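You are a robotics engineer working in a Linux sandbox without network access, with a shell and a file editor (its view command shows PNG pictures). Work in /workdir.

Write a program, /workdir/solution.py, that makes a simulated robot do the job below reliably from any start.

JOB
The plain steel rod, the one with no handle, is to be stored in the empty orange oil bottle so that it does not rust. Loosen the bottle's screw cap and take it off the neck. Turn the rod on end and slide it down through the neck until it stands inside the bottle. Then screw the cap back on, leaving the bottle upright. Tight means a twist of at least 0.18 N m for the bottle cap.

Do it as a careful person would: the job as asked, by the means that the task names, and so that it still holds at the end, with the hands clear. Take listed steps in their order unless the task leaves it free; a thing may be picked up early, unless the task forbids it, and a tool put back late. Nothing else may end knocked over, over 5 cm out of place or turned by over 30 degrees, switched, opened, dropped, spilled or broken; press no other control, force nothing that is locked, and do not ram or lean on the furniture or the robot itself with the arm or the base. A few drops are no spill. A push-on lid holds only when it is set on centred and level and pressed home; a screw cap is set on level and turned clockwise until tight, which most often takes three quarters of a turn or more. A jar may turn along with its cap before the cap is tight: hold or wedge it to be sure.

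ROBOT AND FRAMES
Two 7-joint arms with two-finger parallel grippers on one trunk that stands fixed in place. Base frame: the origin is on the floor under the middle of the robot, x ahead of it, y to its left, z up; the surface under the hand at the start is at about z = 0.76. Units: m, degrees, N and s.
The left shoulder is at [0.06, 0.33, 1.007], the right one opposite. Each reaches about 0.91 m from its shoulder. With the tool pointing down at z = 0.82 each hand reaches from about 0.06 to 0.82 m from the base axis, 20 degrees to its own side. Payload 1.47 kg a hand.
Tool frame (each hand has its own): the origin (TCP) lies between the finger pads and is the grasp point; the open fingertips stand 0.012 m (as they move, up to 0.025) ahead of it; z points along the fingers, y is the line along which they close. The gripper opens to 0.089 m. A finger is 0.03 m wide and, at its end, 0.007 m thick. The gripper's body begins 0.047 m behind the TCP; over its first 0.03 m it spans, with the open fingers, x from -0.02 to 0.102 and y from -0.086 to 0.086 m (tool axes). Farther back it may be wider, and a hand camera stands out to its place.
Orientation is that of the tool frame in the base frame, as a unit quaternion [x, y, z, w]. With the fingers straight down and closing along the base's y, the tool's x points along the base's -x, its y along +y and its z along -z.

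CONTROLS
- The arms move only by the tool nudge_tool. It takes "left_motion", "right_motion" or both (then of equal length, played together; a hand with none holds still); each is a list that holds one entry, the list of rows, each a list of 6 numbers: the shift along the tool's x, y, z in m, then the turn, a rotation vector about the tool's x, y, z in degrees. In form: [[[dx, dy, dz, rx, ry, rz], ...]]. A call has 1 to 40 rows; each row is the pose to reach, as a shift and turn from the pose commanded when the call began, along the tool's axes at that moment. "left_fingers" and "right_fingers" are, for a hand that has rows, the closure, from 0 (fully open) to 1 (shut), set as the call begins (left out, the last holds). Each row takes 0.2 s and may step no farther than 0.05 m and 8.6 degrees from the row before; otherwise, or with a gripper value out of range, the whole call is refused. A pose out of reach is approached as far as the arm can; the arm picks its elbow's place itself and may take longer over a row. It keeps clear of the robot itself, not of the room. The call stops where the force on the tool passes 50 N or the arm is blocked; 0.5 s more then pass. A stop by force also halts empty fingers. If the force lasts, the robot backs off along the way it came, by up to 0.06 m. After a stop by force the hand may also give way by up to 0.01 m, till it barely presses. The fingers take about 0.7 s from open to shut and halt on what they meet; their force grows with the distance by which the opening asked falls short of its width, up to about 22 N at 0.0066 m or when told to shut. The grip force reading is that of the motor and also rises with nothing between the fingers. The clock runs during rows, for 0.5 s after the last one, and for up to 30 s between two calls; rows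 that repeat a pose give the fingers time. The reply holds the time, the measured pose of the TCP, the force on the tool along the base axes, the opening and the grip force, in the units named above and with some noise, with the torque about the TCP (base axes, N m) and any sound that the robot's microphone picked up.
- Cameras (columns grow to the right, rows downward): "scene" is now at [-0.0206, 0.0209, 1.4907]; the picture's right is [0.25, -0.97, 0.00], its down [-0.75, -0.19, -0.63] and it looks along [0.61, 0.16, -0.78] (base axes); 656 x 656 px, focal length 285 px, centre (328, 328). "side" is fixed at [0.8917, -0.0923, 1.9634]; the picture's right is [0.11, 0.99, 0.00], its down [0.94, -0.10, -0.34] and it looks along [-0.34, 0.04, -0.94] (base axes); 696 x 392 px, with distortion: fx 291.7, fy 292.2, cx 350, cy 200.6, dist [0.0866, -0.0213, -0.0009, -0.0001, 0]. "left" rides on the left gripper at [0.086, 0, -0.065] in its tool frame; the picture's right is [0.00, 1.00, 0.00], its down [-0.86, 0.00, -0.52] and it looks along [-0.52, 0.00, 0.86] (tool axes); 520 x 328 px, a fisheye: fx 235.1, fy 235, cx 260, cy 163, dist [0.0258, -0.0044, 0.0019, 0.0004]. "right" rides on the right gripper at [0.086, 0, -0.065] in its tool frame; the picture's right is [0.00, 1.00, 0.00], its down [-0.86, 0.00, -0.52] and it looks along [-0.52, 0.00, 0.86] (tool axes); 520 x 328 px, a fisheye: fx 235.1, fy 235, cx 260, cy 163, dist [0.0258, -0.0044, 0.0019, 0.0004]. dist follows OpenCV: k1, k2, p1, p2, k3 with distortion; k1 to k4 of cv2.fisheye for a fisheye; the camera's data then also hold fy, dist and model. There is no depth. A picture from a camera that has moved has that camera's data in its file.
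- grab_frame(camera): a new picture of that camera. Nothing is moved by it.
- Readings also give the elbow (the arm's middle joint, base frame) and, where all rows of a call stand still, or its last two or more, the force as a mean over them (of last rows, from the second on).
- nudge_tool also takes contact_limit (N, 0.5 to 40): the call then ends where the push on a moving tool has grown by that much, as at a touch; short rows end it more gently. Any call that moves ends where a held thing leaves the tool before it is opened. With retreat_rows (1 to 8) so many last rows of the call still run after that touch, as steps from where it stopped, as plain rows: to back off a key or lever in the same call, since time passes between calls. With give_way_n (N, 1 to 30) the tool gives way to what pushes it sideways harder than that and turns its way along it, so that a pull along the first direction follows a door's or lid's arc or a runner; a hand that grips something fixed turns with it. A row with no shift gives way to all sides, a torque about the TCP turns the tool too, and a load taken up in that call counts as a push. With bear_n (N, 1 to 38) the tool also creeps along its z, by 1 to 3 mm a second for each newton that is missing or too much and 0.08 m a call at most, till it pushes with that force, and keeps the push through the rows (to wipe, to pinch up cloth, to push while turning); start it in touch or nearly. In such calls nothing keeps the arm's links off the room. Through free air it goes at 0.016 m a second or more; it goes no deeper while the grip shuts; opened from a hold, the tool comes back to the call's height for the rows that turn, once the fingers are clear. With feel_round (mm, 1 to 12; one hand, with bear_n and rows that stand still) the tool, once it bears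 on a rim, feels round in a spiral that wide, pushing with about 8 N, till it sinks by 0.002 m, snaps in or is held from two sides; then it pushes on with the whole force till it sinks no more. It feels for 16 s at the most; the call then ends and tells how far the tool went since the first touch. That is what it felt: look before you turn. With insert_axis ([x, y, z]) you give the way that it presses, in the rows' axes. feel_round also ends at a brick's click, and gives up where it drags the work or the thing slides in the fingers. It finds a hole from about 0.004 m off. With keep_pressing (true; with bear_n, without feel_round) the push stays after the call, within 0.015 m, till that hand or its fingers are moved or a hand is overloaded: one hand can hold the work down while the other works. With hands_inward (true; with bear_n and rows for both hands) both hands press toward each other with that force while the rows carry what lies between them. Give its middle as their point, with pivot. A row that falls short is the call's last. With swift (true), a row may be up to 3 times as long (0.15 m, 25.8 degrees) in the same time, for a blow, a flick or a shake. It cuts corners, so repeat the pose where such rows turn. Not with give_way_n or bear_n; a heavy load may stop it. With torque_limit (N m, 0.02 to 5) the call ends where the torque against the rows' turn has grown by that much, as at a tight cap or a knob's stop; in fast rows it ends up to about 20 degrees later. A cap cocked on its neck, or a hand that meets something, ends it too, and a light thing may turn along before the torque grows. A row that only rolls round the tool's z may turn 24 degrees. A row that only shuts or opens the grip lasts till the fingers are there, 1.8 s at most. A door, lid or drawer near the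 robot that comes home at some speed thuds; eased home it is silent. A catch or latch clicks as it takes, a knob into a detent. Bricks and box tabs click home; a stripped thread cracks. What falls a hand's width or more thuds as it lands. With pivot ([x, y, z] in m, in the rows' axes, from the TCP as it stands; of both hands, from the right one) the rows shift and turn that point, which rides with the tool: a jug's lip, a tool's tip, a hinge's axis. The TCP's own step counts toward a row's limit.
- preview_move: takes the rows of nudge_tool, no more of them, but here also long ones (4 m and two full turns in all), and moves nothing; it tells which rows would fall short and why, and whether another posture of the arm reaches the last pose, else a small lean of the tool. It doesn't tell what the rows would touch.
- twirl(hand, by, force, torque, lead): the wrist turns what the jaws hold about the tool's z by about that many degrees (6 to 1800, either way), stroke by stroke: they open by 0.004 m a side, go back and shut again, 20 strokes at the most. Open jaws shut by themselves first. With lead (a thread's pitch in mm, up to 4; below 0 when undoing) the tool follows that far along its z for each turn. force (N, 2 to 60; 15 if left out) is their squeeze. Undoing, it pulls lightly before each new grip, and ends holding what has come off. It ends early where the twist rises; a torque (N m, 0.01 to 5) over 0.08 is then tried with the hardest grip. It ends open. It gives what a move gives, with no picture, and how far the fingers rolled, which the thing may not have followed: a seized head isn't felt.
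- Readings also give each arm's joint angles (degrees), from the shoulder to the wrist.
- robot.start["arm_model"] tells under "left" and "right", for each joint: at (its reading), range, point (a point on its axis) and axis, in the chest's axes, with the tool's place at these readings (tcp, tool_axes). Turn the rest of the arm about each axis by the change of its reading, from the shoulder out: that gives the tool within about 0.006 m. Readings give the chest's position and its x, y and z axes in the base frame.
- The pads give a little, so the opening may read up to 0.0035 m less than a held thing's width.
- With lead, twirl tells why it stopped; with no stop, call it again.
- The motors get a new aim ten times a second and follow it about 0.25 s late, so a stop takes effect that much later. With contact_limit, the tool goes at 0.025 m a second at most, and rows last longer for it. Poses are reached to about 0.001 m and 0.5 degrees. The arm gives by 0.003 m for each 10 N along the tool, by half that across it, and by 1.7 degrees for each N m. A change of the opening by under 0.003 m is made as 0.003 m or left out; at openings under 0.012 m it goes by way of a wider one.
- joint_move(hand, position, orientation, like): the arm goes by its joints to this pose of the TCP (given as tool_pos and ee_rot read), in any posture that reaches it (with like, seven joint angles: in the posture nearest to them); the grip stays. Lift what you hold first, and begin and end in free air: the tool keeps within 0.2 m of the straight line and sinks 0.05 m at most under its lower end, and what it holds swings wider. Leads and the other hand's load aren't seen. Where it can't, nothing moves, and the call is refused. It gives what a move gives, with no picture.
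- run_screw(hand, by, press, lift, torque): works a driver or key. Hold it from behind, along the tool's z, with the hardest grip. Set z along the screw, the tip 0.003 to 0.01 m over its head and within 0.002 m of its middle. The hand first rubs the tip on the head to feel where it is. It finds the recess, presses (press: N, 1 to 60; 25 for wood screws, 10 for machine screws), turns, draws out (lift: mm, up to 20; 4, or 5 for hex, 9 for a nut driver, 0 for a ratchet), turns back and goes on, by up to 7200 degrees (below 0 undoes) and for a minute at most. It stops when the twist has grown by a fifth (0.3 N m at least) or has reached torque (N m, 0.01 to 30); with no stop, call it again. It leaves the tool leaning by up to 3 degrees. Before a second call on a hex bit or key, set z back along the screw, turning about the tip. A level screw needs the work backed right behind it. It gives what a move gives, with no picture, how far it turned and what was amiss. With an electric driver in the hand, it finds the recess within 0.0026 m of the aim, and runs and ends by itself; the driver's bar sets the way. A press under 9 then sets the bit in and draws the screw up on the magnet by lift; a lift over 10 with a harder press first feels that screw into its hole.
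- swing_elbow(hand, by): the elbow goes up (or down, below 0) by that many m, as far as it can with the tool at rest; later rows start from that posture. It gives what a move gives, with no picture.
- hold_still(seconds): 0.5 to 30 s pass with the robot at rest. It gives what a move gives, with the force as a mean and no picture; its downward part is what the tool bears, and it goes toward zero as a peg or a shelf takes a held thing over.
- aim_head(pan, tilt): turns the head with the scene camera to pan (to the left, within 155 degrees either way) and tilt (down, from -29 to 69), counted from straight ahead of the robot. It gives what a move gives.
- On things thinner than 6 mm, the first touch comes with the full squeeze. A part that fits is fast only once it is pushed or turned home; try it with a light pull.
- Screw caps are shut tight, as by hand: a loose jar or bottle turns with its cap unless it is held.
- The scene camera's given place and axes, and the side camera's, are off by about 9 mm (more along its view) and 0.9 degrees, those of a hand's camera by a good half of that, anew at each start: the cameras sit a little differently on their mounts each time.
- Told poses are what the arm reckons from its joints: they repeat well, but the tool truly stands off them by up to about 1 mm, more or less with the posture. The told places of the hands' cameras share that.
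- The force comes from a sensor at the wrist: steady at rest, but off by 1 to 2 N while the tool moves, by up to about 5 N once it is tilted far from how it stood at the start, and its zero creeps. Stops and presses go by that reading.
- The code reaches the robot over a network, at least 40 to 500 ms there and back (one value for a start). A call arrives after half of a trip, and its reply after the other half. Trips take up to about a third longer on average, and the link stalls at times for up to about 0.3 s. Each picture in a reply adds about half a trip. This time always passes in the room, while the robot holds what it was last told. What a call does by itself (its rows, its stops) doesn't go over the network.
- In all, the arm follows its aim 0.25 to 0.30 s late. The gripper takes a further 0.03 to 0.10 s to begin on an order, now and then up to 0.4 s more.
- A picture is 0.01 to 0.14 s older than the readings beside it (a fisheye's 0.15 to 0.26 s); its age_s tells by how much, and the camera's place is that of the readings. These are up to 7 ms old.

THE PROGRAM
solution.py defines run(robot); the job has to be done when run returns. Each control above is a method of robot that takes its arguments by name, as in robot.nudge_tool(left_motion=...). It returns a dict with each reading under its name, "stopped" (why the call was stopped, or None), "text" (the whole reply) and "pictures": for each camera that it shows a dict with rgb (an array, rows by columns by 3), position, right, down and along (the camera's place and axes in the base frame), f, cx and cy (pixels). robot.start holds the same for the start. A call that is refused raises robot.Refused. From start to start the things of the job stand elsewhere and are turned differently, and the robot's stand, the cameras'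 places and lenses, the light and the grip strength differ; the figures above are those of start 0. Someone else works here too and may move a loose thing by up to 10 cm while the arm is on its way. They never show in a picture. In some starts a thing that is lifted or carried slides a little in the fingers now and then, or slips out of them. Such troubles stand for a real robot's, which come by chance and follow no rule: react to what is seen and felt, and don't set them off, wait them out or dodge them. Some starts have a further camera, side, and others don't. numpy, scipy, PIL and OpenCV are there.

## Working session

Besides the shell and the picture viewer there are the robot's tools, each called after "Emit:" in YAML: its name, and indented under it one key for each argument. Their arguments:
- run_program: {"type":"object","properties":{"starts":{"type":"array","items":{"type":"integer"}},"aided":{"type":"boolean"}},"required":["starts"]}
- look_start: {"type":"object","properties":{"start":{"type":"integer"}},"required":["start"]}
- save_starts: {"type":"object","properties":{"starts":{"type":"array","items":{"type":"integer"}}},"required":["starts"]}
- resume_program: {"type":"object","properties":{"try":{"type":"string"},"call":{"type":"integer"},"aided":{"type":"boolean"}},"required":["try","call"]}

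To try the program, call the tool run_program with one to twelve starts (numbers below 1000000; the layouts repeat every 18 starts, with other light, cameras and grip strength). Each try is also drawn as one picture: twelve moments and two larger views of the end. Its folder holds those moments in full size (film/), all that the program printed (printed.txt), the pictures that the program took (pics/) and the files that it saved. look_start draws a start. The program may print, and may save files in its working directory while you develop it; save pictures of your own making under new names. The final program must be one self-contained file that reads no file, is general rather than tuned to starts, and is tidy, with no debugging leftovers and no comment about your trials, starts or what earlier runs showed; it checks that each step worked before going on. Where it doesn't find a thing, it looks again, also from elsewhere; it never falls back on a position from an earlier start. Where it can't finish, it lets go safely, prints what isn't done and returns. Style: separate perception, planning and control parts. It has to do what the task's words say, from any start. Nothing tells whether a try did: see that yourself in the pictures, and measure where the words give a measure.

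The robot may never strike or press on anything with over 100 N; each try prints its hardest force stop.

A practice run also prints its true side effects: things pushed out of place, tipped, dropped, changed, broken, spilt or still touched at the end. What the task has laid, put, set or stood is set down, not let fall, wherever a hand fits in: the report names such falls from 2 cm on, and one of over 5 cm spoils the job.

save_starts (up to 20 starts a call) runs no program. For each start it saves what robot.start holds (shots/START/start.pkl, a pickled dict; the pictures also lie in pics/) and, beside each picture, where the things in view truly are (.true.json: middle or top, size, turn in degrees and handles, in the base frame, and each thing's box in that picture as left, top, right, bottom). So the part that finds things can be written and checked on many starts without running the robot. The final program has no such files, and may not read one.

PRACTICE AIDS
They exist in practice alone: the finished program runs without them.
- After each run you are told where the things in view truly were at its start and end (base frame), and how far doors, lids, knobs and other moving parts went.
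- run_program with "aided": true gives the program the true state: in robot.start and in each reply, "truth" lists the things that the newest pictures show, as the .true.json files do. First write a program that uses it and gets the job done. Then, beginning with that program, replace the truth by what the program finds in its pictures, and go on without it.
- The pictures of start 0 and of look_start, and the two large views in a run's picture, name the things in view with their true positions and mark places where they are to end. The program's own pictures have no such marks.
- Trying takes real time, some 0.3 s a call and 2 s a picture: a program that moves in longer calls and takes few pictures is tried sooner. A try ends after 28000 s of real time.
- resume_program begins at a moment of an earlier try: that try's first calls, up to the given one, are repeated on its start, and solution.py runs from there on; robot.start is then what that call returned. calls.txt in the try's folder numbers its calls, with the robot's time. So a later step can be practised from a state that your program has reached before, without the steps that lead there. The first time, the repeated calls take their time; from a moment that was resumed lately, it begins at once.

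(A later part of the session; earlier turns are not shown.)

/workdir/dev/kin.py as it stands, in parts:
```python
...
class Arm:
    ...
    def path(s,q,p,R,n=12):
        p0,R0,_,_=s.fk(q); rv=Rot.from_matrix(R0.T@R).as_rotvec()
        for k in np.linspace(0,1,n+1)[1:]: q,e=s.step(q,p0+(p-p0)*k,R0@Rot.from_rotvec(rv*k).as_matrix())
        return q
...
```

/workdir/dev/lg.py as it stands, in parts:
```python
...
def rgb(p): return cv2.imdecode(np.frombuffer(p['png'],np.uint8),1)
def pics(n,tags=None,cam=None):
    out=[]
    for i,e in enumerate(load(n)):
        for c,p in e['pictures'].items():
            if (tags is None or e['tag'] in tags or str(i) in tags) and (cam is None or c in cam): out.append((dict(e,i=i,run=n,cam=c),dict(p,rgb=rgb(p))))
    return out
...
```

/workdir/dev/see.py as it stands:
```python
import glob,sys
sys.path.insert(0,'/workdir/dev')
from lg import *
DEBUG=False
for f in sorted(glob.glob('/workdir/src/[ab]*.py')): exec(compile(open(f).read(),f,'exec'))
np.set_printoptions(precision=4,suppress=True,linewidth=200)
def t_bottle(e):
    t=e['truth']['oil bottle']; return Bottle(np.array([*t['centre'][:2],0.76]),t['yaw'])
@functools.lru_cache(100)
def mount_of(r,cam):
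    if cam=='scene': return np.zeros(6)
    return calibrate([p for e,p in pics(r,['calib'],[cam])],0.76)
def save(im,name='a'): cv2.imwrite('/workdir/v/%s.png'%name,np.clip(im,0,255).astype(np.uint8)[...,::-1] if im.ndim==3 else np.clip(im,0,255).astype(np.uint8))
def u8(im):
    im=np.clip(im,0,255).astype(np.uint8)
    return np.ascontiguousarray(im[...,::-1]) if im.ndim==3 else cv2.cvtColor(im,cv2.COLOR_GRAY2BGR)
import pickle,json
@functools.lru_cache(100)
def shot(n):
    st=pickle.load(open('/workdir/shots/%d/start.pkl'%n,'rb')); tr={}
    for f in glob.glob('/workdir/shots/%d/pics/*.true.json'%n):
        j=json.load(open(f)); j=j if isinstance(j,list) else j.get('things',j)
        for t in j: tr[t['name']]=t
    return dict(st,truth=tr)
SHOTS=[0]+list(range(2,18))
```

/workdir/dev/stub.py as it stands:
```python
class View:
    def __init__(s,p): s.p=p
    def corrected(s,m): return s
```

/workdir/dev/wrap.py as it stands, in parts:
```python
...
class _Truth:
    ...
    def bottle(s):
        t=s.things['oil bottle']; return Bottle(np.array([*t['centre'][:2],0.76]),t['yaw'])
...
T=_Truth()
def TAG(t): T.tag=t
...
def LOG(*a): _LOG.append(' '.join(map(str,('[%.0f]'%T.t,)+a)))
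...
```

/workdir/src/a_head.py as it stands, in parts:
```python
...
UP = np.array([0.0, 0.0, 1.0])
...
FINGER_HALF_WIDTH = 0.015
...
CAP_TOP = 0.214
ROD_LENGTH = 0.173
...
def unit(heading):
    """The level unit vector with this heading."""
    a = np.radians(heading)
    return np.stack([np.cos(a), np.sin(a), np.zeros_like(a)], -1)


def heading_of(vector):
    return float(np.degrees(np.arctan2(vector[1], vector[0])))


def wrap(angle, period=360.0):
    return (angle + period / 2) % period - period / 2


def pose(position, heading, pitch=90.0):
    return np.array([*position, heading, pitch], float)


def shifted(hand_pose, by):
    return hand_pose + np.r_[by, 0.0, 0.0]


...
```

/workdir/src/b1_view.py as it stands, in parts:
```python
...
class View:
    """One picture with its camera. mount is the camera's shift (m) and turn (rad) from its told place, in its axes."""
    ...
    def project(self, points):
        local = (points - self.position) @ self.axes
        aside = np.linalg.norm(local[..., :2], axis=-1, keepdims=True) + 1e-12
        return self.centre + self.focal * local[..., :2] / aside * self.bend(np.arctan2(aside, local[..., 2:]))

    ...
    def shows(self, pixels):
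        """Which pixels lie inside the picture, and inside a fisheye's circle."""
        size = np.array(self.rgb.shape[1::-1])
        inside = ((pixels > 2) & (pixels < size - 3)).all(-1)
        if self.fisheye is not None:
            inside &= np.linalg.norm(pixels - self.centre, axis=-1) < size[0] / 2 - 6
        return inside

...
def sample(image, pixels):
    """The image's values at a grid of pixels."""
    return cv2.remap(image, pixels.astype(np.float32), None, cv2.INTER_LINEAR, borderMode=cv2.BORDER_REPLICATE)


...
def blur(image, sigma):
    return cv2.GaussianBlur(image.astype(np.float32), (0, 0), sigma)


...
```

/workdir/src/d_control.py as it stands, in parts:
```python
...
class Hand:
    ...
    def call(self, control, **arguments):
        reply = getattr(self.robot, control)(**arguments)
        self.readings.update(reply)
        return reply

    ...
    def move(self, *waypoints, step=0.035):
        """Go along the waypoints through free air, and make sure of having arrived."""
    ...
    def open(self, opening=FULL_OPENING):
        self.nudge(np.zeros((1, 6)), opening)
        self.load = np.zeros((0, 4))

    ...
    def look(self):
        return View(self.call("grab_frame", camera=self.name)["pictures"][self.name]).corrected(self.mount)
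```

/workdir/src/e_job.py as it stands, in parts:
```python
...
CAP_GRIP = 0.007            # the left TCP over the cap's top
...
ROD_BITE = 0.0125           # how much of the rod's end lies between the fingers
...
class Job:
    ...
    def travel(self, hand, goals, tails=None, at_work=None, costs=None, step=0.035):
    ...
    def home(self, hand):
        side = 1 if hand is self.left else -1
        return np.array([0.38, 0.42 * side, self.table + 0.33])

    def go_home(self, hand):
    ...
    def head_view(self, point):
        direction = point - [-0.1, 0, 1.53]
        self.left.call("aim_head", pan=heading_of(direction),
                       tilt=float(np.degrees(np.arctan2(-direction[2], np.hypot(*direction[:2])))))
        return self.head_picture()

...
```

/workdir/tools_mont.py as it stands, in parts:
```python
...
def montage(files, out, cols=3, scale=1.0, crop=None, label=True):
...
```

View /workdir/v/a.png

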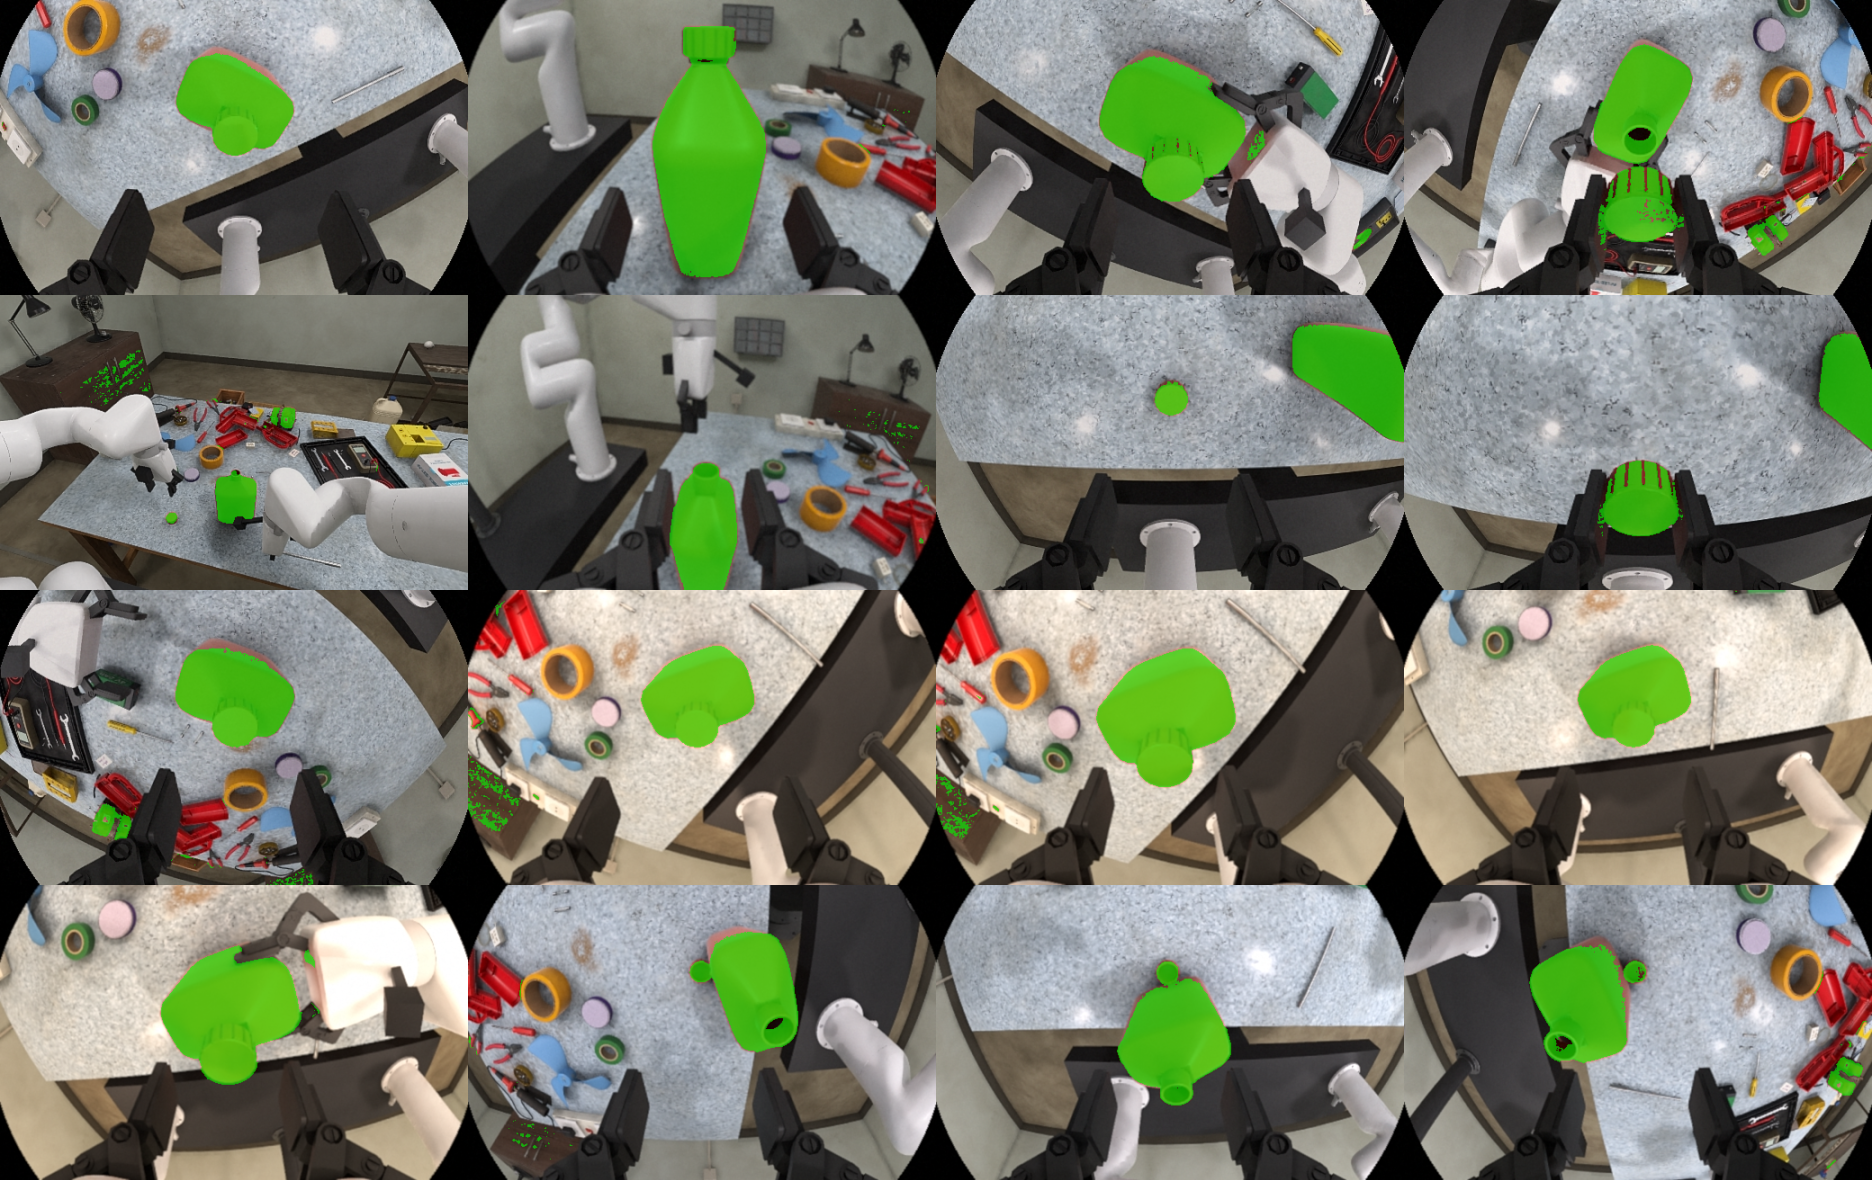

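```bash
cd /workdir; cat > src/b2_outline.py <<'E'

# ----------------------------------------------------------------------------------------------------------------
# Perception: the bottle and its cap
# ----------------------------------------------------------------------------------------------------------------

def orange(view, faint=False):
    """Where the picture has the colour of the bottle and its cap; faint takes in their sheen at a grazing angle."""
    hue, saturation, value = cv2.cvtColor(blur(view.rgb, 0.6) / 255, cv2.COLOR_RGB2HSV).transpose(2, 0, 1)
    hue = wrap(hue)
    mask = (hue > 6) & (hue < 22) & (saturation > 0.42) & (value > 0.17)
    if faint:
        mask |= (hue > -12) & (hue < 20) & (saturation > 0.2) & (saturation < 0.55) & (value > 0.3)
    return mask.astype(np.float32)


def section(z, half_long, half_short=None, corner=None):
    """A level rectangle with round corners, or a circle, about the z axis."""
    half_short, corner = half_short or half_long, corner or half_long
    out = unit(np.arange(0.0, 360.0, 7.5) + 3.75)
    return out * corner + np.sign(out) * [half_long - corner, half_short - corner, 0.0] + UP * z


def cylinder(radius, low, high):
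    return np.vstack([section(low, radius), section(high, radius)])


def outline(view, solids):
    """Points on the outline of these convex solids, and the outline's outward normals in the picture."""
    axis = np.vstack(solids).mean(0) - view.position
    frame = Rotation.align_vectors([axis], [UP])[0].as_matrix()

    def flat(points):
        local = (points - view.position) @ frame
        return (local[:, :2] / local[:, 2:]).astype(np.float32)

    hulls = [solid[cv2.convexHull(flat(solid), returnPoints=False).ravel()] for solid in solids]
    points, normals = [], []
    for hull in hulls:
        loop = np.vstack([hull, hull[:1]])
        run = np.r_[0, np.cumsum(np.linalg.norm(np.diff(view.project(loop), axis=0), axis=1) + 1e-9)]
        at = np.linspace(0, run[-1], int(np.clip(run[-1] / 2.5, 24, 240)), endpoint=False)
        on, before, after = (np.column_stack([np.interp(at + k, run, column, period=run[-1]) for column in loop.T])
                             for k in (0, -1, 1))
        normal = (view.project(after) - view.project(before)) @ [[0, -1], [1, 0]]
        normal *= np.sign(((view.project(on) - view.project(hull.mean(0))) * normal).sum())
        free = view.shows(view.project(on))
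        for other in hulls:
            if other is not hull:
                polygon = flat(other)
                free &= [cv2.pointPolygonTest(polygon, spot.tolist(), True) < -0.004 for spot in flat(on)]
        points.append(on[free])
        normals.append(normal[free] / np.linalg.norm(normal[free], axis=1, keepdims=True))
    return np.vstack(points), np.vstack(normals)


def edges(mask, strength, pixels, normals, reach):
    """Along each normal, the nearest spot where the mask ends, moved to where the strength falls; and which have one."""
    steps = np.arange(-reach - 4, reach + 4.1, 0.5)
    lines = pixels[:, None] + steps[:, None] * normals[:, None]
    inside = sample(mask, lines) > 0.5
    ends = np.ones((len(pixels), len(steps) - 15), bool)
    for k in range(4):
        ends &= inside[:, 7 - k:-8 - k] & ~inside[:, 8 + k:len(steps) - 7 + k]
    nearest = np.where(ends, np.abs(steps[7:-8]), np.inf).argmin(1)
    window = nearest[:, None] + np.arange(2, 13)
    fall = np.take_along_axis(np.maximum(-np.diff(sample(strength, lines), axis=1), 0), window, 1) ** 2 + 1e-9
    offsets = ((steps[window] + 0.25) * fall).sum(1) / fall.sum(1)
    return pixels + offsets[:, None] * normals, ends.any(1)


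def fit_outline(views, solids, place, guess, spread, reaches=(12, 6, 3, 2)):
    """Fit the orange outline of solids that place(parameters) turns and shifts.

    Gives the parameters, and the share of the outline that is seen where it should be.
    """
    found, spread = np.array(guess, float), np.array(spread, float)
    images = [(orange(view, faint=True), view.rgb[..., 0] - view.rgb[..., 1]) for view in views]
    for reach in reaches:
        turn, shift = place(found)
        pairs, count = [], 0
        for view, (mask, redness) in zip(views, images):
            points, normals = outline(view, [solid @ turn.T + shift for solid in solids])
            if len(points):
                spots, seen = edges(mask, redness, view.project(points), normals, reach)
                pairs.append((view, (points[seen] - shift) @ turn, spots[seen], normals[seen]))
                count += len(points)
        if sum(len(pair[1]) for pair in pairs) < 10:
            return found, 0.0

        def misfits(parameters):
            turn, shift = place(parameters)
            return np.concatenate([((view.project(points @ turn.T + shift) - spots) * normals).sum(1)
                                   for view, points, spots, normals in pairs])

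        found = least_squares(lambda p: np.r_[misfits(p) / (reach / 4), (p - found) / spread], found,
                              x_scale=spread, loss="cauchy", max_nfev=15).x
    return found, (np.abs(misfits(found)) < 1.0).sum() / count


def about_up(heading):
    return Rotation.from_euler("z", heading, degrees=True).as_matrix()
E
cat > dev/t_shape.py <<'E'
import sys; sys.path.insert(0,'/workdir/dev')
from see import *
def solids(s,capped):
    a,b,c,z0,ch,z1,a2,b2,c2,z2,r2,rn,zr,rc,zc0,zc1,zm,dm=s
    body=np.vstack([section(0,a-ch,b-ch,c-ch),section(z0,a,b,c),section(z1,a,b,c),section(zm,a-dm*1.8,b-dm,c),section(z2,a2,b2,c2)])
    return [body,cylinder(rc,zc0,zc1) if capped else cylinder(rn,z2,zr)]
s0=np.array([.062,.0375,.02,.004,.004,.14,.0135,.0135,.0125,.19,0,.0135,.2105,.0175,.194,.214,.15,.002])
data=[]
for r,tags in (('11_3',['over','capnear','holdfar','holdnear','held','capoff','capon','rodgone','calib','capover']),('11_2',['over','capnear','holdfar','holdnear','held','capoff','calib']),('10',['over','holdfar','holdnear','held','side','capoff'])):
    for e,p in pics(r,tags,['left','right']):
        m=mount_of(r if r!='10' else '9_0',e['cam'])
        if m is None: m=np.array([-.0006,-.0017,.0122,*np.radians([-.06,-.13,.54])])
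        if 'oil bottle' not in e['truth']: continue
        b=t_bottle(e); cap=e['truth']['bottle cap']['centre']; v=View(p,m)
        if not v.shows(v.project(b.foot+UP*.12)): continue
        data.append((e,v,b,abs(cap[2]-.964)<.003))
print(len(data))
def draw(v,S,turn,shift):
    P,N=outline(v,[x@turn.T+shift for x in S]); px=v.project(P); k=2
    im=cv2.resize(u8(v.rgb),None,fx=k,fy=k,interpolation=cv2.INTER_CUBIC)
    for q in px: cv2.circle(im,tuple(((q+.5)*k-.5).round().astype(int)),1,(0,255,0),-1)
    c=(v.project(shift+UP*.13)*k).astype(int); x0=np.clip(c[0]-230,0,1040-460); return im[:,x0:x0+460]
if __name__=='__main__':
    ims=[]
    for e,v,b,capped in data:
        if e['run']=='11_3' and e['i'] in (13,24,39,42,46,54,111,27): ims.append(draw(v,solids(s0,capped),about_up(b.heading),b.foot))
    montage(ims,'v/a.png',4)
E
python3 dev/t_shape.py
```

```text
39
```

View /workdir/v/a.png

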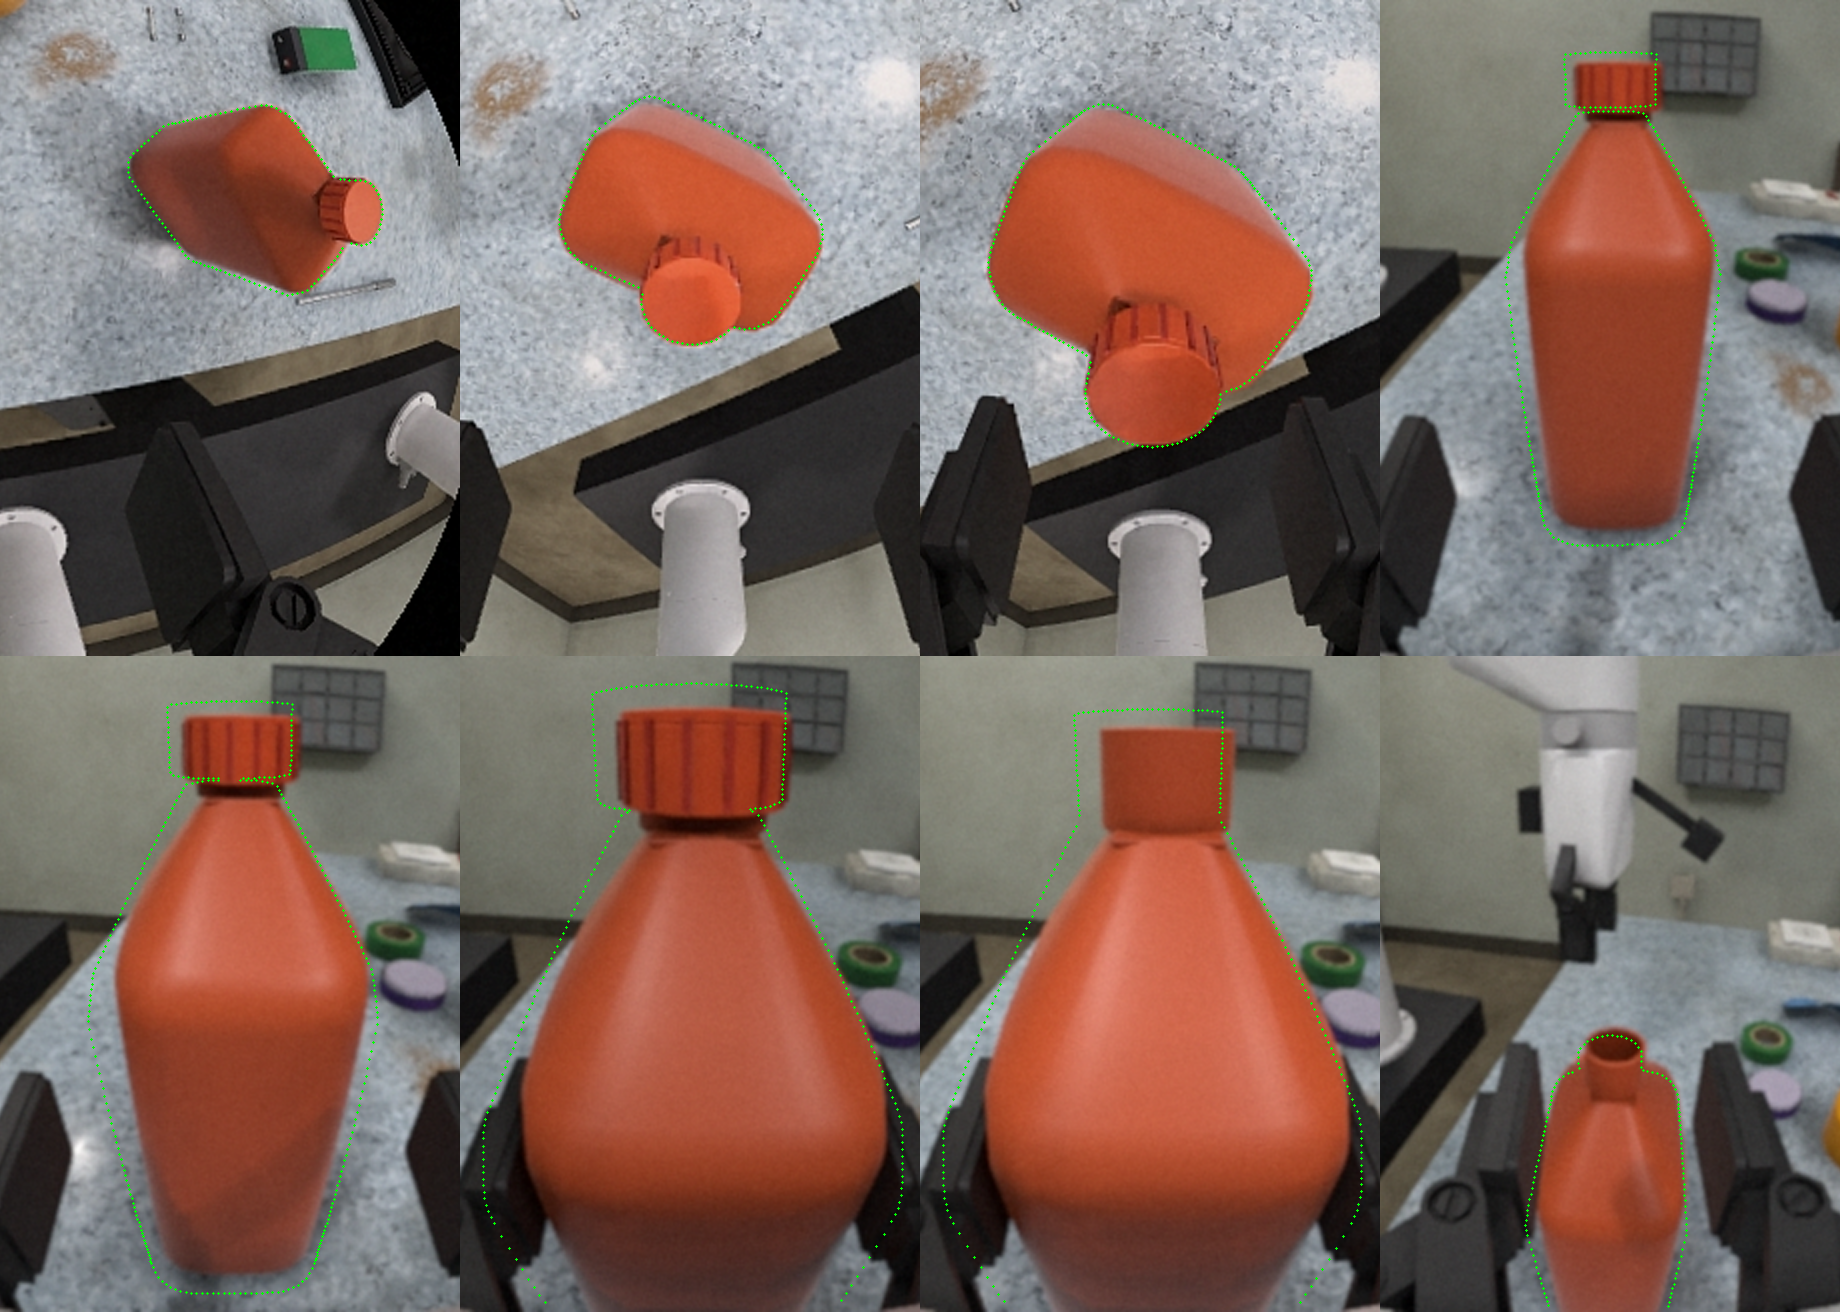

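```bash
cd /workdir; cat > dev/e8.py <<'E'

def _do(self):
    left, right = self.left, self.right
    self.go_home(left); self.go_home(right)
    TAG('survey'); self.head_view(np.array([0.4, 0, 0.8])); self.bottle = T.bottle()
    for hand, sense in ((left, 1), (right, -1)):
        for x, y, z, turn, pitch in ((0.36, 0.42, 0.30, 80, 90), (0.36, 0.42, 0.14, 80, 90), (0.40, 0.36, 0.30, 10, 110), (0.40, 0.38, 0.32, 170, 70), (0.36, 0.36, 0.33, 100, 65)):
            try: self.travel(hand, [pose([x, y * sense, self.table + z], 180 + sense * turn, pitch)])
            except Failure as e: LOG('skip', hand.name, x, y, z, turn, pitch, e); continue
            hand.call('hold_still', seconds=0.5)
            TAG('calib'); hand.look()
        self.travel(hand, [pose(self.home(hand), 180 + sense * 80)])
    for y in (-0.3, -0.12):
        try: self.travel(right, [pose([0.33, y, self.table + 0.33], h) for h in (0, 30, 60)])
        except Failure as e: LOG('skip', y); continue
        right.call('hold_still', seconds=0.5); TAG('rodhigh'); right.look()
    rod = T.rod()
    grips = [pose(a + (a - b) / ROD_LENGTH * (FINGER_HALF_WIDTH - ROD_BITE), heading_of(a - b)) for a, b in (rod.ends, rod.ends[::-1])]
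    for g in grips: g[2] = self.table + 0.0262
    right.open(0.04)
    for g in grips:
        try:
            self.travel(right, [shifted(g, UP * 0.12)], [[shifted(g, UP * 0.12), g]], 'on the table')
            right.call('hold_still', seconds=0.5); TAG('rodnear'); right.look()
            if np.linalg.norm(T.rod().ends.mean(0) - rod.ends.mean(0)) > 0.005: break
            right.move(shifted(g, UP * 0.035)); right.call('hold_still', seconds=0.5); TAG('rodclose'); right.look(); right.move(shifted(g, UP * 0.12))
        except Failure as e: LOG('skip rod', g, e)
    self.travel(right, [pose(self.home(right), 100)])
    top = self.bottle.foot + UP * (CAP_TOP + CAP_GRIP)
    self.travel(left, [pose(top + UP * 0.08, h) for h in (270, 300, 330, 0)])
    left.call('hold_still', seconds=0.5); TAG('over'); left.look(); self.bottle = T.bottle()
    top = self.bottle.foot + UP * (CAP_TOP + CAP_GRIP)
    left.open(0.06); left.move(pose(top + UP * 0.04, left.pose[3])); left.call('hold_still', seconds=0.5); TAG('capnear'); left.look()
Job.do = _do
E
cat src/a_head.py dev/stub.py src/c_plan.py src/d_control.py src/e_job.py dev/e8.py dev/wrap.py > solution.py
```

```text
(no output)
```

Emit:
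run_program:
  starts: [2,4,5,6,7,8,9,10,11,12]
  aided: true

```text
start 2: the program ran to its end; ended at 132 s after 70 calls; force stops 0; side effects: none; picture: runs/012_start2/film.png
truly, at the start (base frame, m): oil bottle middle [0.389, 0.083, 0.865], turned 49.0 degrees; steel rod middle [0.288, -0.057, 0.765], turned 177.0 degrees; tool stand middle [0.907, -0.299, 0.786], turned 90.0 degrees; bottle cap middle [0.389, 0.083, 0.964], turned 49.0 degrees; green battery middle [0.53, -0.148, 0.775], turned 95.0 degrees; glass fuse middle [0.55, 0.039, 0.763], turned 175.0 degrees; yellow screwdriver middle [0.6, -0.073, 0.767], turned 102.0 degrees; spirit pad tin middle [0.512, 0.235, 0.769], turned 90.0 degrees
truly, at the end (base frame, m): oil bottle middle [0.389, 0.083, 0.865], turned 49.0 degrees; steel rod middle [0.29, -0.11, 0.765], turned 177.0 degrees; tool stand middle [0.907, -0.299, 0.786], turned 90.0 degrees; bottle cap middle [0.389, 0.083, 0.964], turned 49.0 degrees; glass fuse middle [0.55, 0.039, 0.763], turned 175.0 degrees; glass fuse middle [0.55, 0.009, 0.763], turned 175.0 degrees; spirit pad tin middle [0.512, 0.235, 0.769], turned 90.0 degrees; tape roll middle [0.61, 0.185, 0.783], turned 90.0 degrees; insulating tape middle [0.505, 0.32, 0.769], turned 90.0 degrees; green battery middle [0.53, -0.148, 0.775], turned 95.0 degrees; yellow screwdriver middle [0.6, -0.073, 0.767], turned 102.0 degrees; black meter lead middle [0.599, -0.366, 0.773]; red meter lead middle [0.62, -0.435, 0.773]; fan capacitor middle [0.73, 0.04, 0.769], turned 102.0 degrees; black meter plug middle [0.704, -0.404, 0.807], turned -72.0 degrees; red meter plug middle [0.712, -0.429, 0.807], turned -72.0 degrees
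truly, parts that move: iron mains switch turns from -12 (shut) to 12 (open) degrees: -12 at the start, -12 to -12 on the way, -12 at the end; meter power key slides from 0 (shut) to 2 (open) mm: -0 at the start, -0 to -0 on the way, -0 at the end

start 4: the program ran to its end; ended at 135 s after 73 calls; force stops 0; side effects: none; picture: runs/012_start4/film.png
truly, at the start (base frame, m): oil bottle middle [0.349, -0.047, 0.865], turned -39.0 degrees; steel rod middle [0.415, -0.272, 0.765], turned 1.0 degrees; tool stand middle [0.956, -0.199, 0.786], turned 90.0 degrees; bottle cap middle [0.349, -0.047, 0.964], turned -39.0 degrees
truly, at the end (base frame, m): oil bottle middle [0.349, -0.047, 0.865], turned -39.0 degrees; steel rod middle [0.415, -0.272, 0.765], turned 1.0 degrees; tool stand middle [0.956, -0.199, 0.786], turned 90.0 degrees; bottle cap middle [0.349, -0.047, 0.964], turned -39.0 degrees; green battery middle [0.58, -0.049, 0.775], turned 95.0 degrees; glass fuse middle [0.6, 0.108, 0.763], turned 175.0 degrees; yellow screwdriver middle [0.65, 0.026, 0.767], turned 102.0 degrees; glass fuse middle [0.6, 0.138, 0.763], turned 175.0 degrees; red meter lead middle [0.67, -0.335, 0.773]; black meter lead middle [0.649, -0.266, 0.773]
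truly, parts that move: carton flap turns from 0 (shut) to 150 (open) degrees: -0 at the start, -0 to -0 on the way, -0 at the end

start 5: the program ran to its end; ended at 133 s after 71 calls; force stops 0; side effects: none; picture: runs/012_start5/film.png
truly, at the start (base frame, m): oil bottle middle [0.441, 0.265, 0.865], turned -96.0 degrees; steel rod middle [0.344, -0.287, 0.765], turned -149.0 degrees; tool stand middle [0.957, -0.249, 0.786], turned 90.0 degrees; bottle cap middle [0.441, 0.265, 0.964], turned -96.0 degrees; insulating tape middle [0.555, 0.37, 0.769], turned 90.0 degrees; spirit pad tin middle [0.562, 0.285, 0.769], turned 90.0 degrees
truly, at the end (base frame, m): oil bottle middle [0.441, 0.265, 0.865], turned -96.0 degrees; steel rod middle [0.366, -0.199, 0.765], turned -144.0 degrees; tool stand middle [0.957, -0.249, 0.786], turned 90.0 degrees; bottle cap middle [0.441, 0.265, 0.964], turned -96.0 degrees; spirit pad tin middle [0.562, 0.285, 0.769], turned 90.0 degrees; insulating tape middle [0.555, 0.37, 0.769], turned 90.0 degrees; tape roll middle [0.66, 0.235, 0.783], turned 90.0 degrees; glass fuse middle [0.6, 0.089, 0.763], turned 175.0 degrees; glass fuse middle [0.6, 0.059, 0.763], turned 175.0 degrees; fan rotor middle [0.696, 0.456, 0.777], turned 155.0 degrees; black meter lead middle [0.649, -0.316, 0.773]; red meter lead middle [0.67, -0.385, 0.773]; red screwdriver middle [0.832, 0.316, 0.768], turned -8.0 degrees; torch barrel middle [0.795, 0.185, 0.774], turned 138.0 degrees
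truly, parts that move: iron mains switch turns from -12 (shut) to 12 (open) degrees: -12 at the start, -12 to -12 on the way, -12 at the end; carton flap turns from 0 (shut) to 150 (open) degrees: -0 at the start, -0 to -0 on the way, -0 at the end

start 6: the program ran to its end; ended at 149 s after 76 calls; force stops 0; side effects: none; picture: runs/012_start6/film.png
truly, at the start (base frame, m): oil bottle middle [0.473, -0.034, 0.865], turned -1.0 degrees; steel rod middle [0.389, -0.257, 0.765], turned 107.0 degrees; tool stand middle [1.006, -0.199, 0.786], turned 90.0 degrees; bottle cap middle [0.473, -0.034, 0.964], turned -1.0 degrees; green battery middle [0.63, -0.048, 0.775], turned 95.0 degrees; black meter lead middle [0.699, -0.266, 0.773]
truly, at the end (base frame, m): oil bottle middle [0.473, -0.034, 0.865], turned -1.0 degrees; steel rod middle [0.389, -0.257, 0.765], turned 107.0 degrees; tool stand middle [1.006, -0.199, 0.786], turned 90.0 degrees; bottle cap middle [0.473, -0.034, 0.964], turned -1.0 degrees; green battery middle [0.63, -0.048, 0.775], turned 95.0 degrees; glass fuse middle [0.65, 0.109, 0.763], turned 175.0 degrees; yellow screwdriver middle [0.7, 0.027, 0.767], turned 102.0 degrees; glass fuse middle [0.65, 0.139, 0.763], turned 175.0 degrees; black meter lead middle [0.699, -0.266, 0.773]; screw middle [0.775, -0.174, 0.768], turned -60.0 degrees; red probe middle [0.807, -0.17, 0.771], turned 24.0 degrees; large spanner middle [0.814, -0.139, 0.769], turned -158.0 degrees; black probe middle [0.807, -0.197, 0.771], turned 24.0 degrees; repair ticket middle [0.838, -0.04, 0.761], its own corners [[0.864, -0.038, 0.76], [0.825, -0.017, 0.76], [0.812, -0.041, 0.76], [0.851, -0.062, 0.76]], 100% lying open
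truly, parts that move: meter power key slides from 0 (shut) to 2 (open) mm: -0 at the start, -0 to -0 on the way, -0 at the end

start 7: the program ran to its end; ended at 144 s after 76 calls; force stops 0; side effects: none; picture: runs/012_start7/film.png
truly, at the start (base frame, m): oil bottle middle [0.388, -0.147, 0.865], turned 101.0 degrees; steel rod middle [0.278, -0.079, 0.765], turned -88.0 degrees; tool stand middle [0.957, -0.299, 0.786], turned 90.0 degrees; bottle cap middle [0.388, -0.147, 0.964], turned 101.0 degrees; spirit pad tin middle [0.562, 0.235, 0.769], turned 90.0 degrees; green battery middle [0.58, -0.148, 0.775], turned 95.0 degrees; tape roll middle [0.66, 0.185, 0.783], turned 90.0 degrees; insulating tape middle [0.555, 0.32, 0.769], turned 90.0 degrees; yellow screwdriver middle [0.65, -0.073, 0.767], turned 102.0 degrees
truly, at the end (base frame, m): oil bottle middle [0.388, -0.147, 0.865], turned 101.0 degrees; steel rod middle [0.313, -0.033, 0.765], turned -90.0 degrees; tool stand middle [0.957, -0.299, 0.786], turned 90.0 degrees; bottle cap middle [0.388, -0.147, 0.964], turned 101.0 degrees; green battery middle [0.58, -0.148, 0.775], turned 95.0 degrees; glass fuse middle [0.6, 0.009, 0.763], turned 175.0 degrees; yellow screwdriver middle [0.65, -0.073, 0.767], turned 102.0 degrees; glass fuse middle [0.6, 0.039, 0.763], turned 175.0 degrees; black meter lead middle [0.649, -0.366, 0.773]; red meter lead middle [0.67, -0.435, 0.773]
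truly, parts that move: iron mains switch turns from -12 (shut) to 12 (open) degrees: -12 at the start, -12 to -12 on the way, -12 at the end; meter power key slides from 0 (shut) to 2 (open) mm: -0 at the start, -0 to -0 on the way, -0 at the end

start 8: the program ran to its end; ended at 139 s after 78 calls; force stops 0; side effects: none; picture: runs/012_start8/film.png
truly, at the start (base frame, m): oil bottle middle [0.285, -0.048, 0.865], turned -157.0 degrees; steel rod middle [0.4, -0.379, 0.765], turned -118.0 degrees; tool stand middle [0.907, -0.299, 0.786], turned 90.0 degrees; bottle cap middle [0.285, -0.048, 0.964], turned -157.0 degrees; glass fuse middle [0.55, 0.039, 0.763], turned 175.0 degrees; green battery middle [0.53, -0.148, 0.775], turned 95.0 degrees; yellow screwdriver middle [0.6, -0.073, 0.767], turned 102.0 degrees; spirit pad tin middle [0.512, 0.235, 0.769], turned 90.0 degrees; black meter lead middle [0.599, -0.366, 0.773]; tape roll middle [0.61, 0.185, 0.783], turned 90.0 degrees
truly, at the end (base frame, m): oil bottle middle [0.285, -0.048, 0.865], turned -157.0 degrees; steel rod middle [0.4, -0.379, 0.765], turned -118.0 degrees; tool stand middle [0.907, -0.299, 0.786], turned 90.0 degrees; bottle cap middle [0.285, -0.048, 0.964], turned -157.0 degrees; green battery middle [0.53, -0.148, 0.775], turned 95.0 degrees; glass fuse middle [0.55, 0.009, 0.763], turned 175.0 degrees; glass fuse middle [0.55, 0.039, 0.763], turned 175.0 degrees; black meter lead middle [0.599, -0.366, 0.773]; red meter lead middle [0.62, -0.435, 0.773]; yellow screwdriver middle [0.6, -0.073, 0.767], turned 102.0 degrees; black meter plug middle [0.704, -0.404, 0.807], turned -72.0 degrees; red meter plug middle [0.712, -0.429, 0.807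], turned -72.0 degrees; spirit pad tin middle [0.512, 0.235, 0.769], turned 90.0 degrees
truly, parts that move: iron mains switch turns from -12 (shut) to 12 (open) degrees: -12 at the start, -12 to -12 on the way, -12 at the end; meter power key slides from 0 (shut) to 2 (open) mm: -0 at the start, -0 to -0 on the way, -0 at the end; carton flap turns from 0 (shut) to 150 (open) degrees: -0 at the start, -0 to -0 on the way, -0 at the end

start 9: the program ran to its end; ended at 129 s after 76 calls; force stops 0; side effects: none; picture: runs/012_start9/film.png
truly, at the start (base frame, m): oil bottle middle [0.319, 0.222, 0.865], turned -73.0 degrees; steel rod middle [0.412, -0.057, 0.765], turned 68.0 degrees; bottle orange top [0.319, 0.222, 0.764], turned -73.0 degrees; tool stand middle [1.029, -0.232, 0.786], turned 56.0 degrees; bottle cap middle [0.319, 0.222, 0.964], turned -73.0 degrees; black meter lead middle [0.649, -0.316, 0.773]; black meter plug middle [0.754, -0.354, 0.807], turned -72.0 degrees; red meter lead middle [0.67, -0.385, 0.773]; insulating tape middle [0.555, 0.37, 0.769], turned 90.0 degrees; hob lid middle [0.742, -0.314, 0.77], turned 113.0 degrees; black probe middle [0.757, -0.247, 0.771], turned 24.0 degrees; green battery middle [0.58, -0.099, 0.775], turned 95.0 degrees; red probe middle [0.757, -0.22, 0.771], turned 24.0 degrees; spirit pad tin middle [0.562, 0.285, 0.769], turned 90.0 degrees; multimeter middle [0.802, -0.352, 0.783], turned -72.0 degrees; small spanner middle [0.788, -0.279, 0.767], turned -155.0 degrees
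truly, at the end (base frame, m): oil bottle middle [0.319, 0.222, 0.865], turned -73.0 degrees; steel rod middle [0.412, -0.057, 0.765], turned 68.0 degrees; tool stand middle [1.029, -0.232, 0.786], turned 56.0 degrees; bottle cap middle [0.319, 0.222, 0.964], turned -73.0 degrees; spirit pad tin middle [0.562, 0.285, 0.769], turned 90.0 degrees; insulating tape middle [0.555, 0.37, 0.769], turned 90.0 degrees; glass fuse middle [0.6, 0.088, 0.763], turned 175.0 degrees; glass fuse middle [0.6, 0.058, 0.763], turned 175.0 degrees; tape roll middle [0.66, 0.235, 0.783], turned 90.0 degrees; black meter lead middle [0.649, -0.316, 0.773]; red meter lead middle [0.67, -0.385, 0.773]
truly, parts that move: iron mains switch turns from -12 (shut) to 12 (open) degrees: -12 at the start, -12 to -12 on the way, -12 at the end; carton flap turns from 0 (shut) to 150 (open) degrees: -0 at the start, -0 to -0 on the way, -0 at the end

start 10: the program ran to its end; ended at 150 s after 73 calls; force stops 0; side effects: none; picture: runs/012_start10/film.png
truly, at the start (base frame, m): oil bottle middle [0.332, 0.145, 0.865], turned 11.0 degrees; steel rod middle [0.482, -0.055, 0.765], turned -8.0 degrees; tool stand middle [0.957, -0.299, 0.786], turned 90.0 degrees; bottle cap middle [0.332, 0.145, 0.964], turned 11.0 degrees; spirit pad tin middle [0.562, 0.235, 0.769], turned 90.0 degrees; insulating tape middle [0.555, 0.32, 0.769], turned 90.0 degrees; tape roll middle [0.66, 0.185, 0.783], turned 90.0 degrees
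truly, at the end (base frame, m): oil bottle middle [0.332, 0.145, 0.865], turned 11.0 degrees; steel rod middle [0.482, -0.055, 0.765], turned -8.0 degrees; tool stand middle [0.957, -0.299, 0.786], turned 90.0 degrees; bottle cap middle [0.332, 0.145, 0.964], turned 11.0 degrees; spirit pad tin middle [0.562, 0.235, 0.769], turned 90.0 degrees; insulating tape middle [0.555, 0.32, 0.769], turned 90.0 degrees; glass fuse middle [0.6, 0.039, 0.763], turned 175.0 degrees; glass fuse middle [0.6, 0.009, 0.763], turned 175.0 degrees; tape roll middle [0.66, 0.185, 0.783], turned 90.0 degrees; black meter lead middle [0.649, -0.366, 0.773]; red meter lead middle [0.67, -0.435, 0.773]
truly, parts that move: iron mains switch turns from -12 (shut) to 12 (open) degrees: -12 at the start, -12 to -12 on the way, -12 at the end; meter power key slides from 0 (shut) to 2 (open) mm: -0 at the start, -0 to -0 on the way, -0 at the end

start 11: the program ran to its end; ended at 128 s after 73 calls; force stops 0; side effects: none; picture: runs/012_start11/film.png
truly, at the start (base frame, m): oil bottle middle [0.327, 0.056, 0.865], turned -111.0 degrees; steel rod middle [0.329, -0.165, 0.765], turned 46.0 degrees; tool stand middle [0.956, -0.199, 0.786], turned 90.0 degrees; bottle cap middle [0.327, 0.056, 0.964], turned -111.0 degrees
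truly, at the end (base frame, m): oil bottle middle [0.327, 0.056, 0.865], turned -111.0 degrees; steel rod middle [0.329, -0.165, 0.765], turned 46.0 degrees; tool stand middle [0.956, -0.199, 0.786], turned 90.0 degrees; bottle cap middle [0.327, 0.056, 0.964], turned -111.0 degrees; green battery middle [0.58, -0.048, 0.775], turned 95.0 degrees; glass fuse middle [0.6, 0.109, 0.763], turned 175.0 degrees; glass fuse middle [0.6, 0.139, 0.763], turned 175.0 degrees; yellow screwdriver middle [0.65, 0.027, 0.767], turned 102.0 degrees; red meter lead middle [0.67, -0.335, 0.773]; black meter lead middle [0.649, -0.266, 0.773]; spirit pad tin middle [0.562, 0.335, 0.769], turned 90.0 degrees
truly, parts that move: carton flap turns from 0 (shut) to 150 (open) degrees: -0 at the start, -0 to -0 on the way, -0 at the end

start 12: the program ran to its end; ended at 126 s after 75 calls; force stops 0; side effects: none; picture: runs/012_start12/film.png
truly, at the start (base frame, m): oil bottle middle [0.321, 0.054, 0.865], turned -3.0 degrees; steel rod middle [0.368, -0.26, 0.765], turned 117.0 degrees; tool stand middle [1.052, -0.339, 0.786], turned 102.0 degrees; bottle cap middle [0.321, 0.054, 0.964], turned -3.0 degrees; green battery middle [0.58, -0.148, 0.775], turned 95.0 degrees; spirit pad tin middle [0.562, 0.235, 0.769], turned 90.0 degrees; insulating tape middle [0.555, 0.32, 0.769], turned 90.0 degrees
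truly, at the end (base frame, m): oil bottle middle [0.321, 0.054, 0.865], turned -3.0 degrees; steel rod middle [0.368, -0.26, 0.765], turned 117.0 degrees; tool stand middle [1.052, -0.339, 0.786], turned 102.0 degrees; bottle cap middle [0.321, 0.054, 0.964], turned -3.0 degrees; glass fuse middle [0.6, 0.039, 0.763], turned 175.0 degrees; glass fuse middle [0.6, 0.009, 0.763], turned 175.0 degrees; spirit pad tin middle [0.562, 0.235, 0.769], turned 90.0 degrees; green battery middle [0.58, -0.148, 0.775], turned 95.0 degrees; black meter lead middle [0.649, -0.366, 0.773]; red meter lead middle [0.67, -0.435, 0.773]; tape roll middle [0.66, 0.185, 0.783], turned 90.0 degrees; insulating tape middle [0.555, 0.32, 0.769], turned 90.0 degrees
truly, parts that move: iron mains switch turns from -12 (shut) to 12 (open) degrees: -12 at the start, -12 to -12 on the way, -12 at the end; meter power key slides from 0 (shut) to 2 (open) mm: -0 at the start, -0 to -0 on the way, -0 at the end
```

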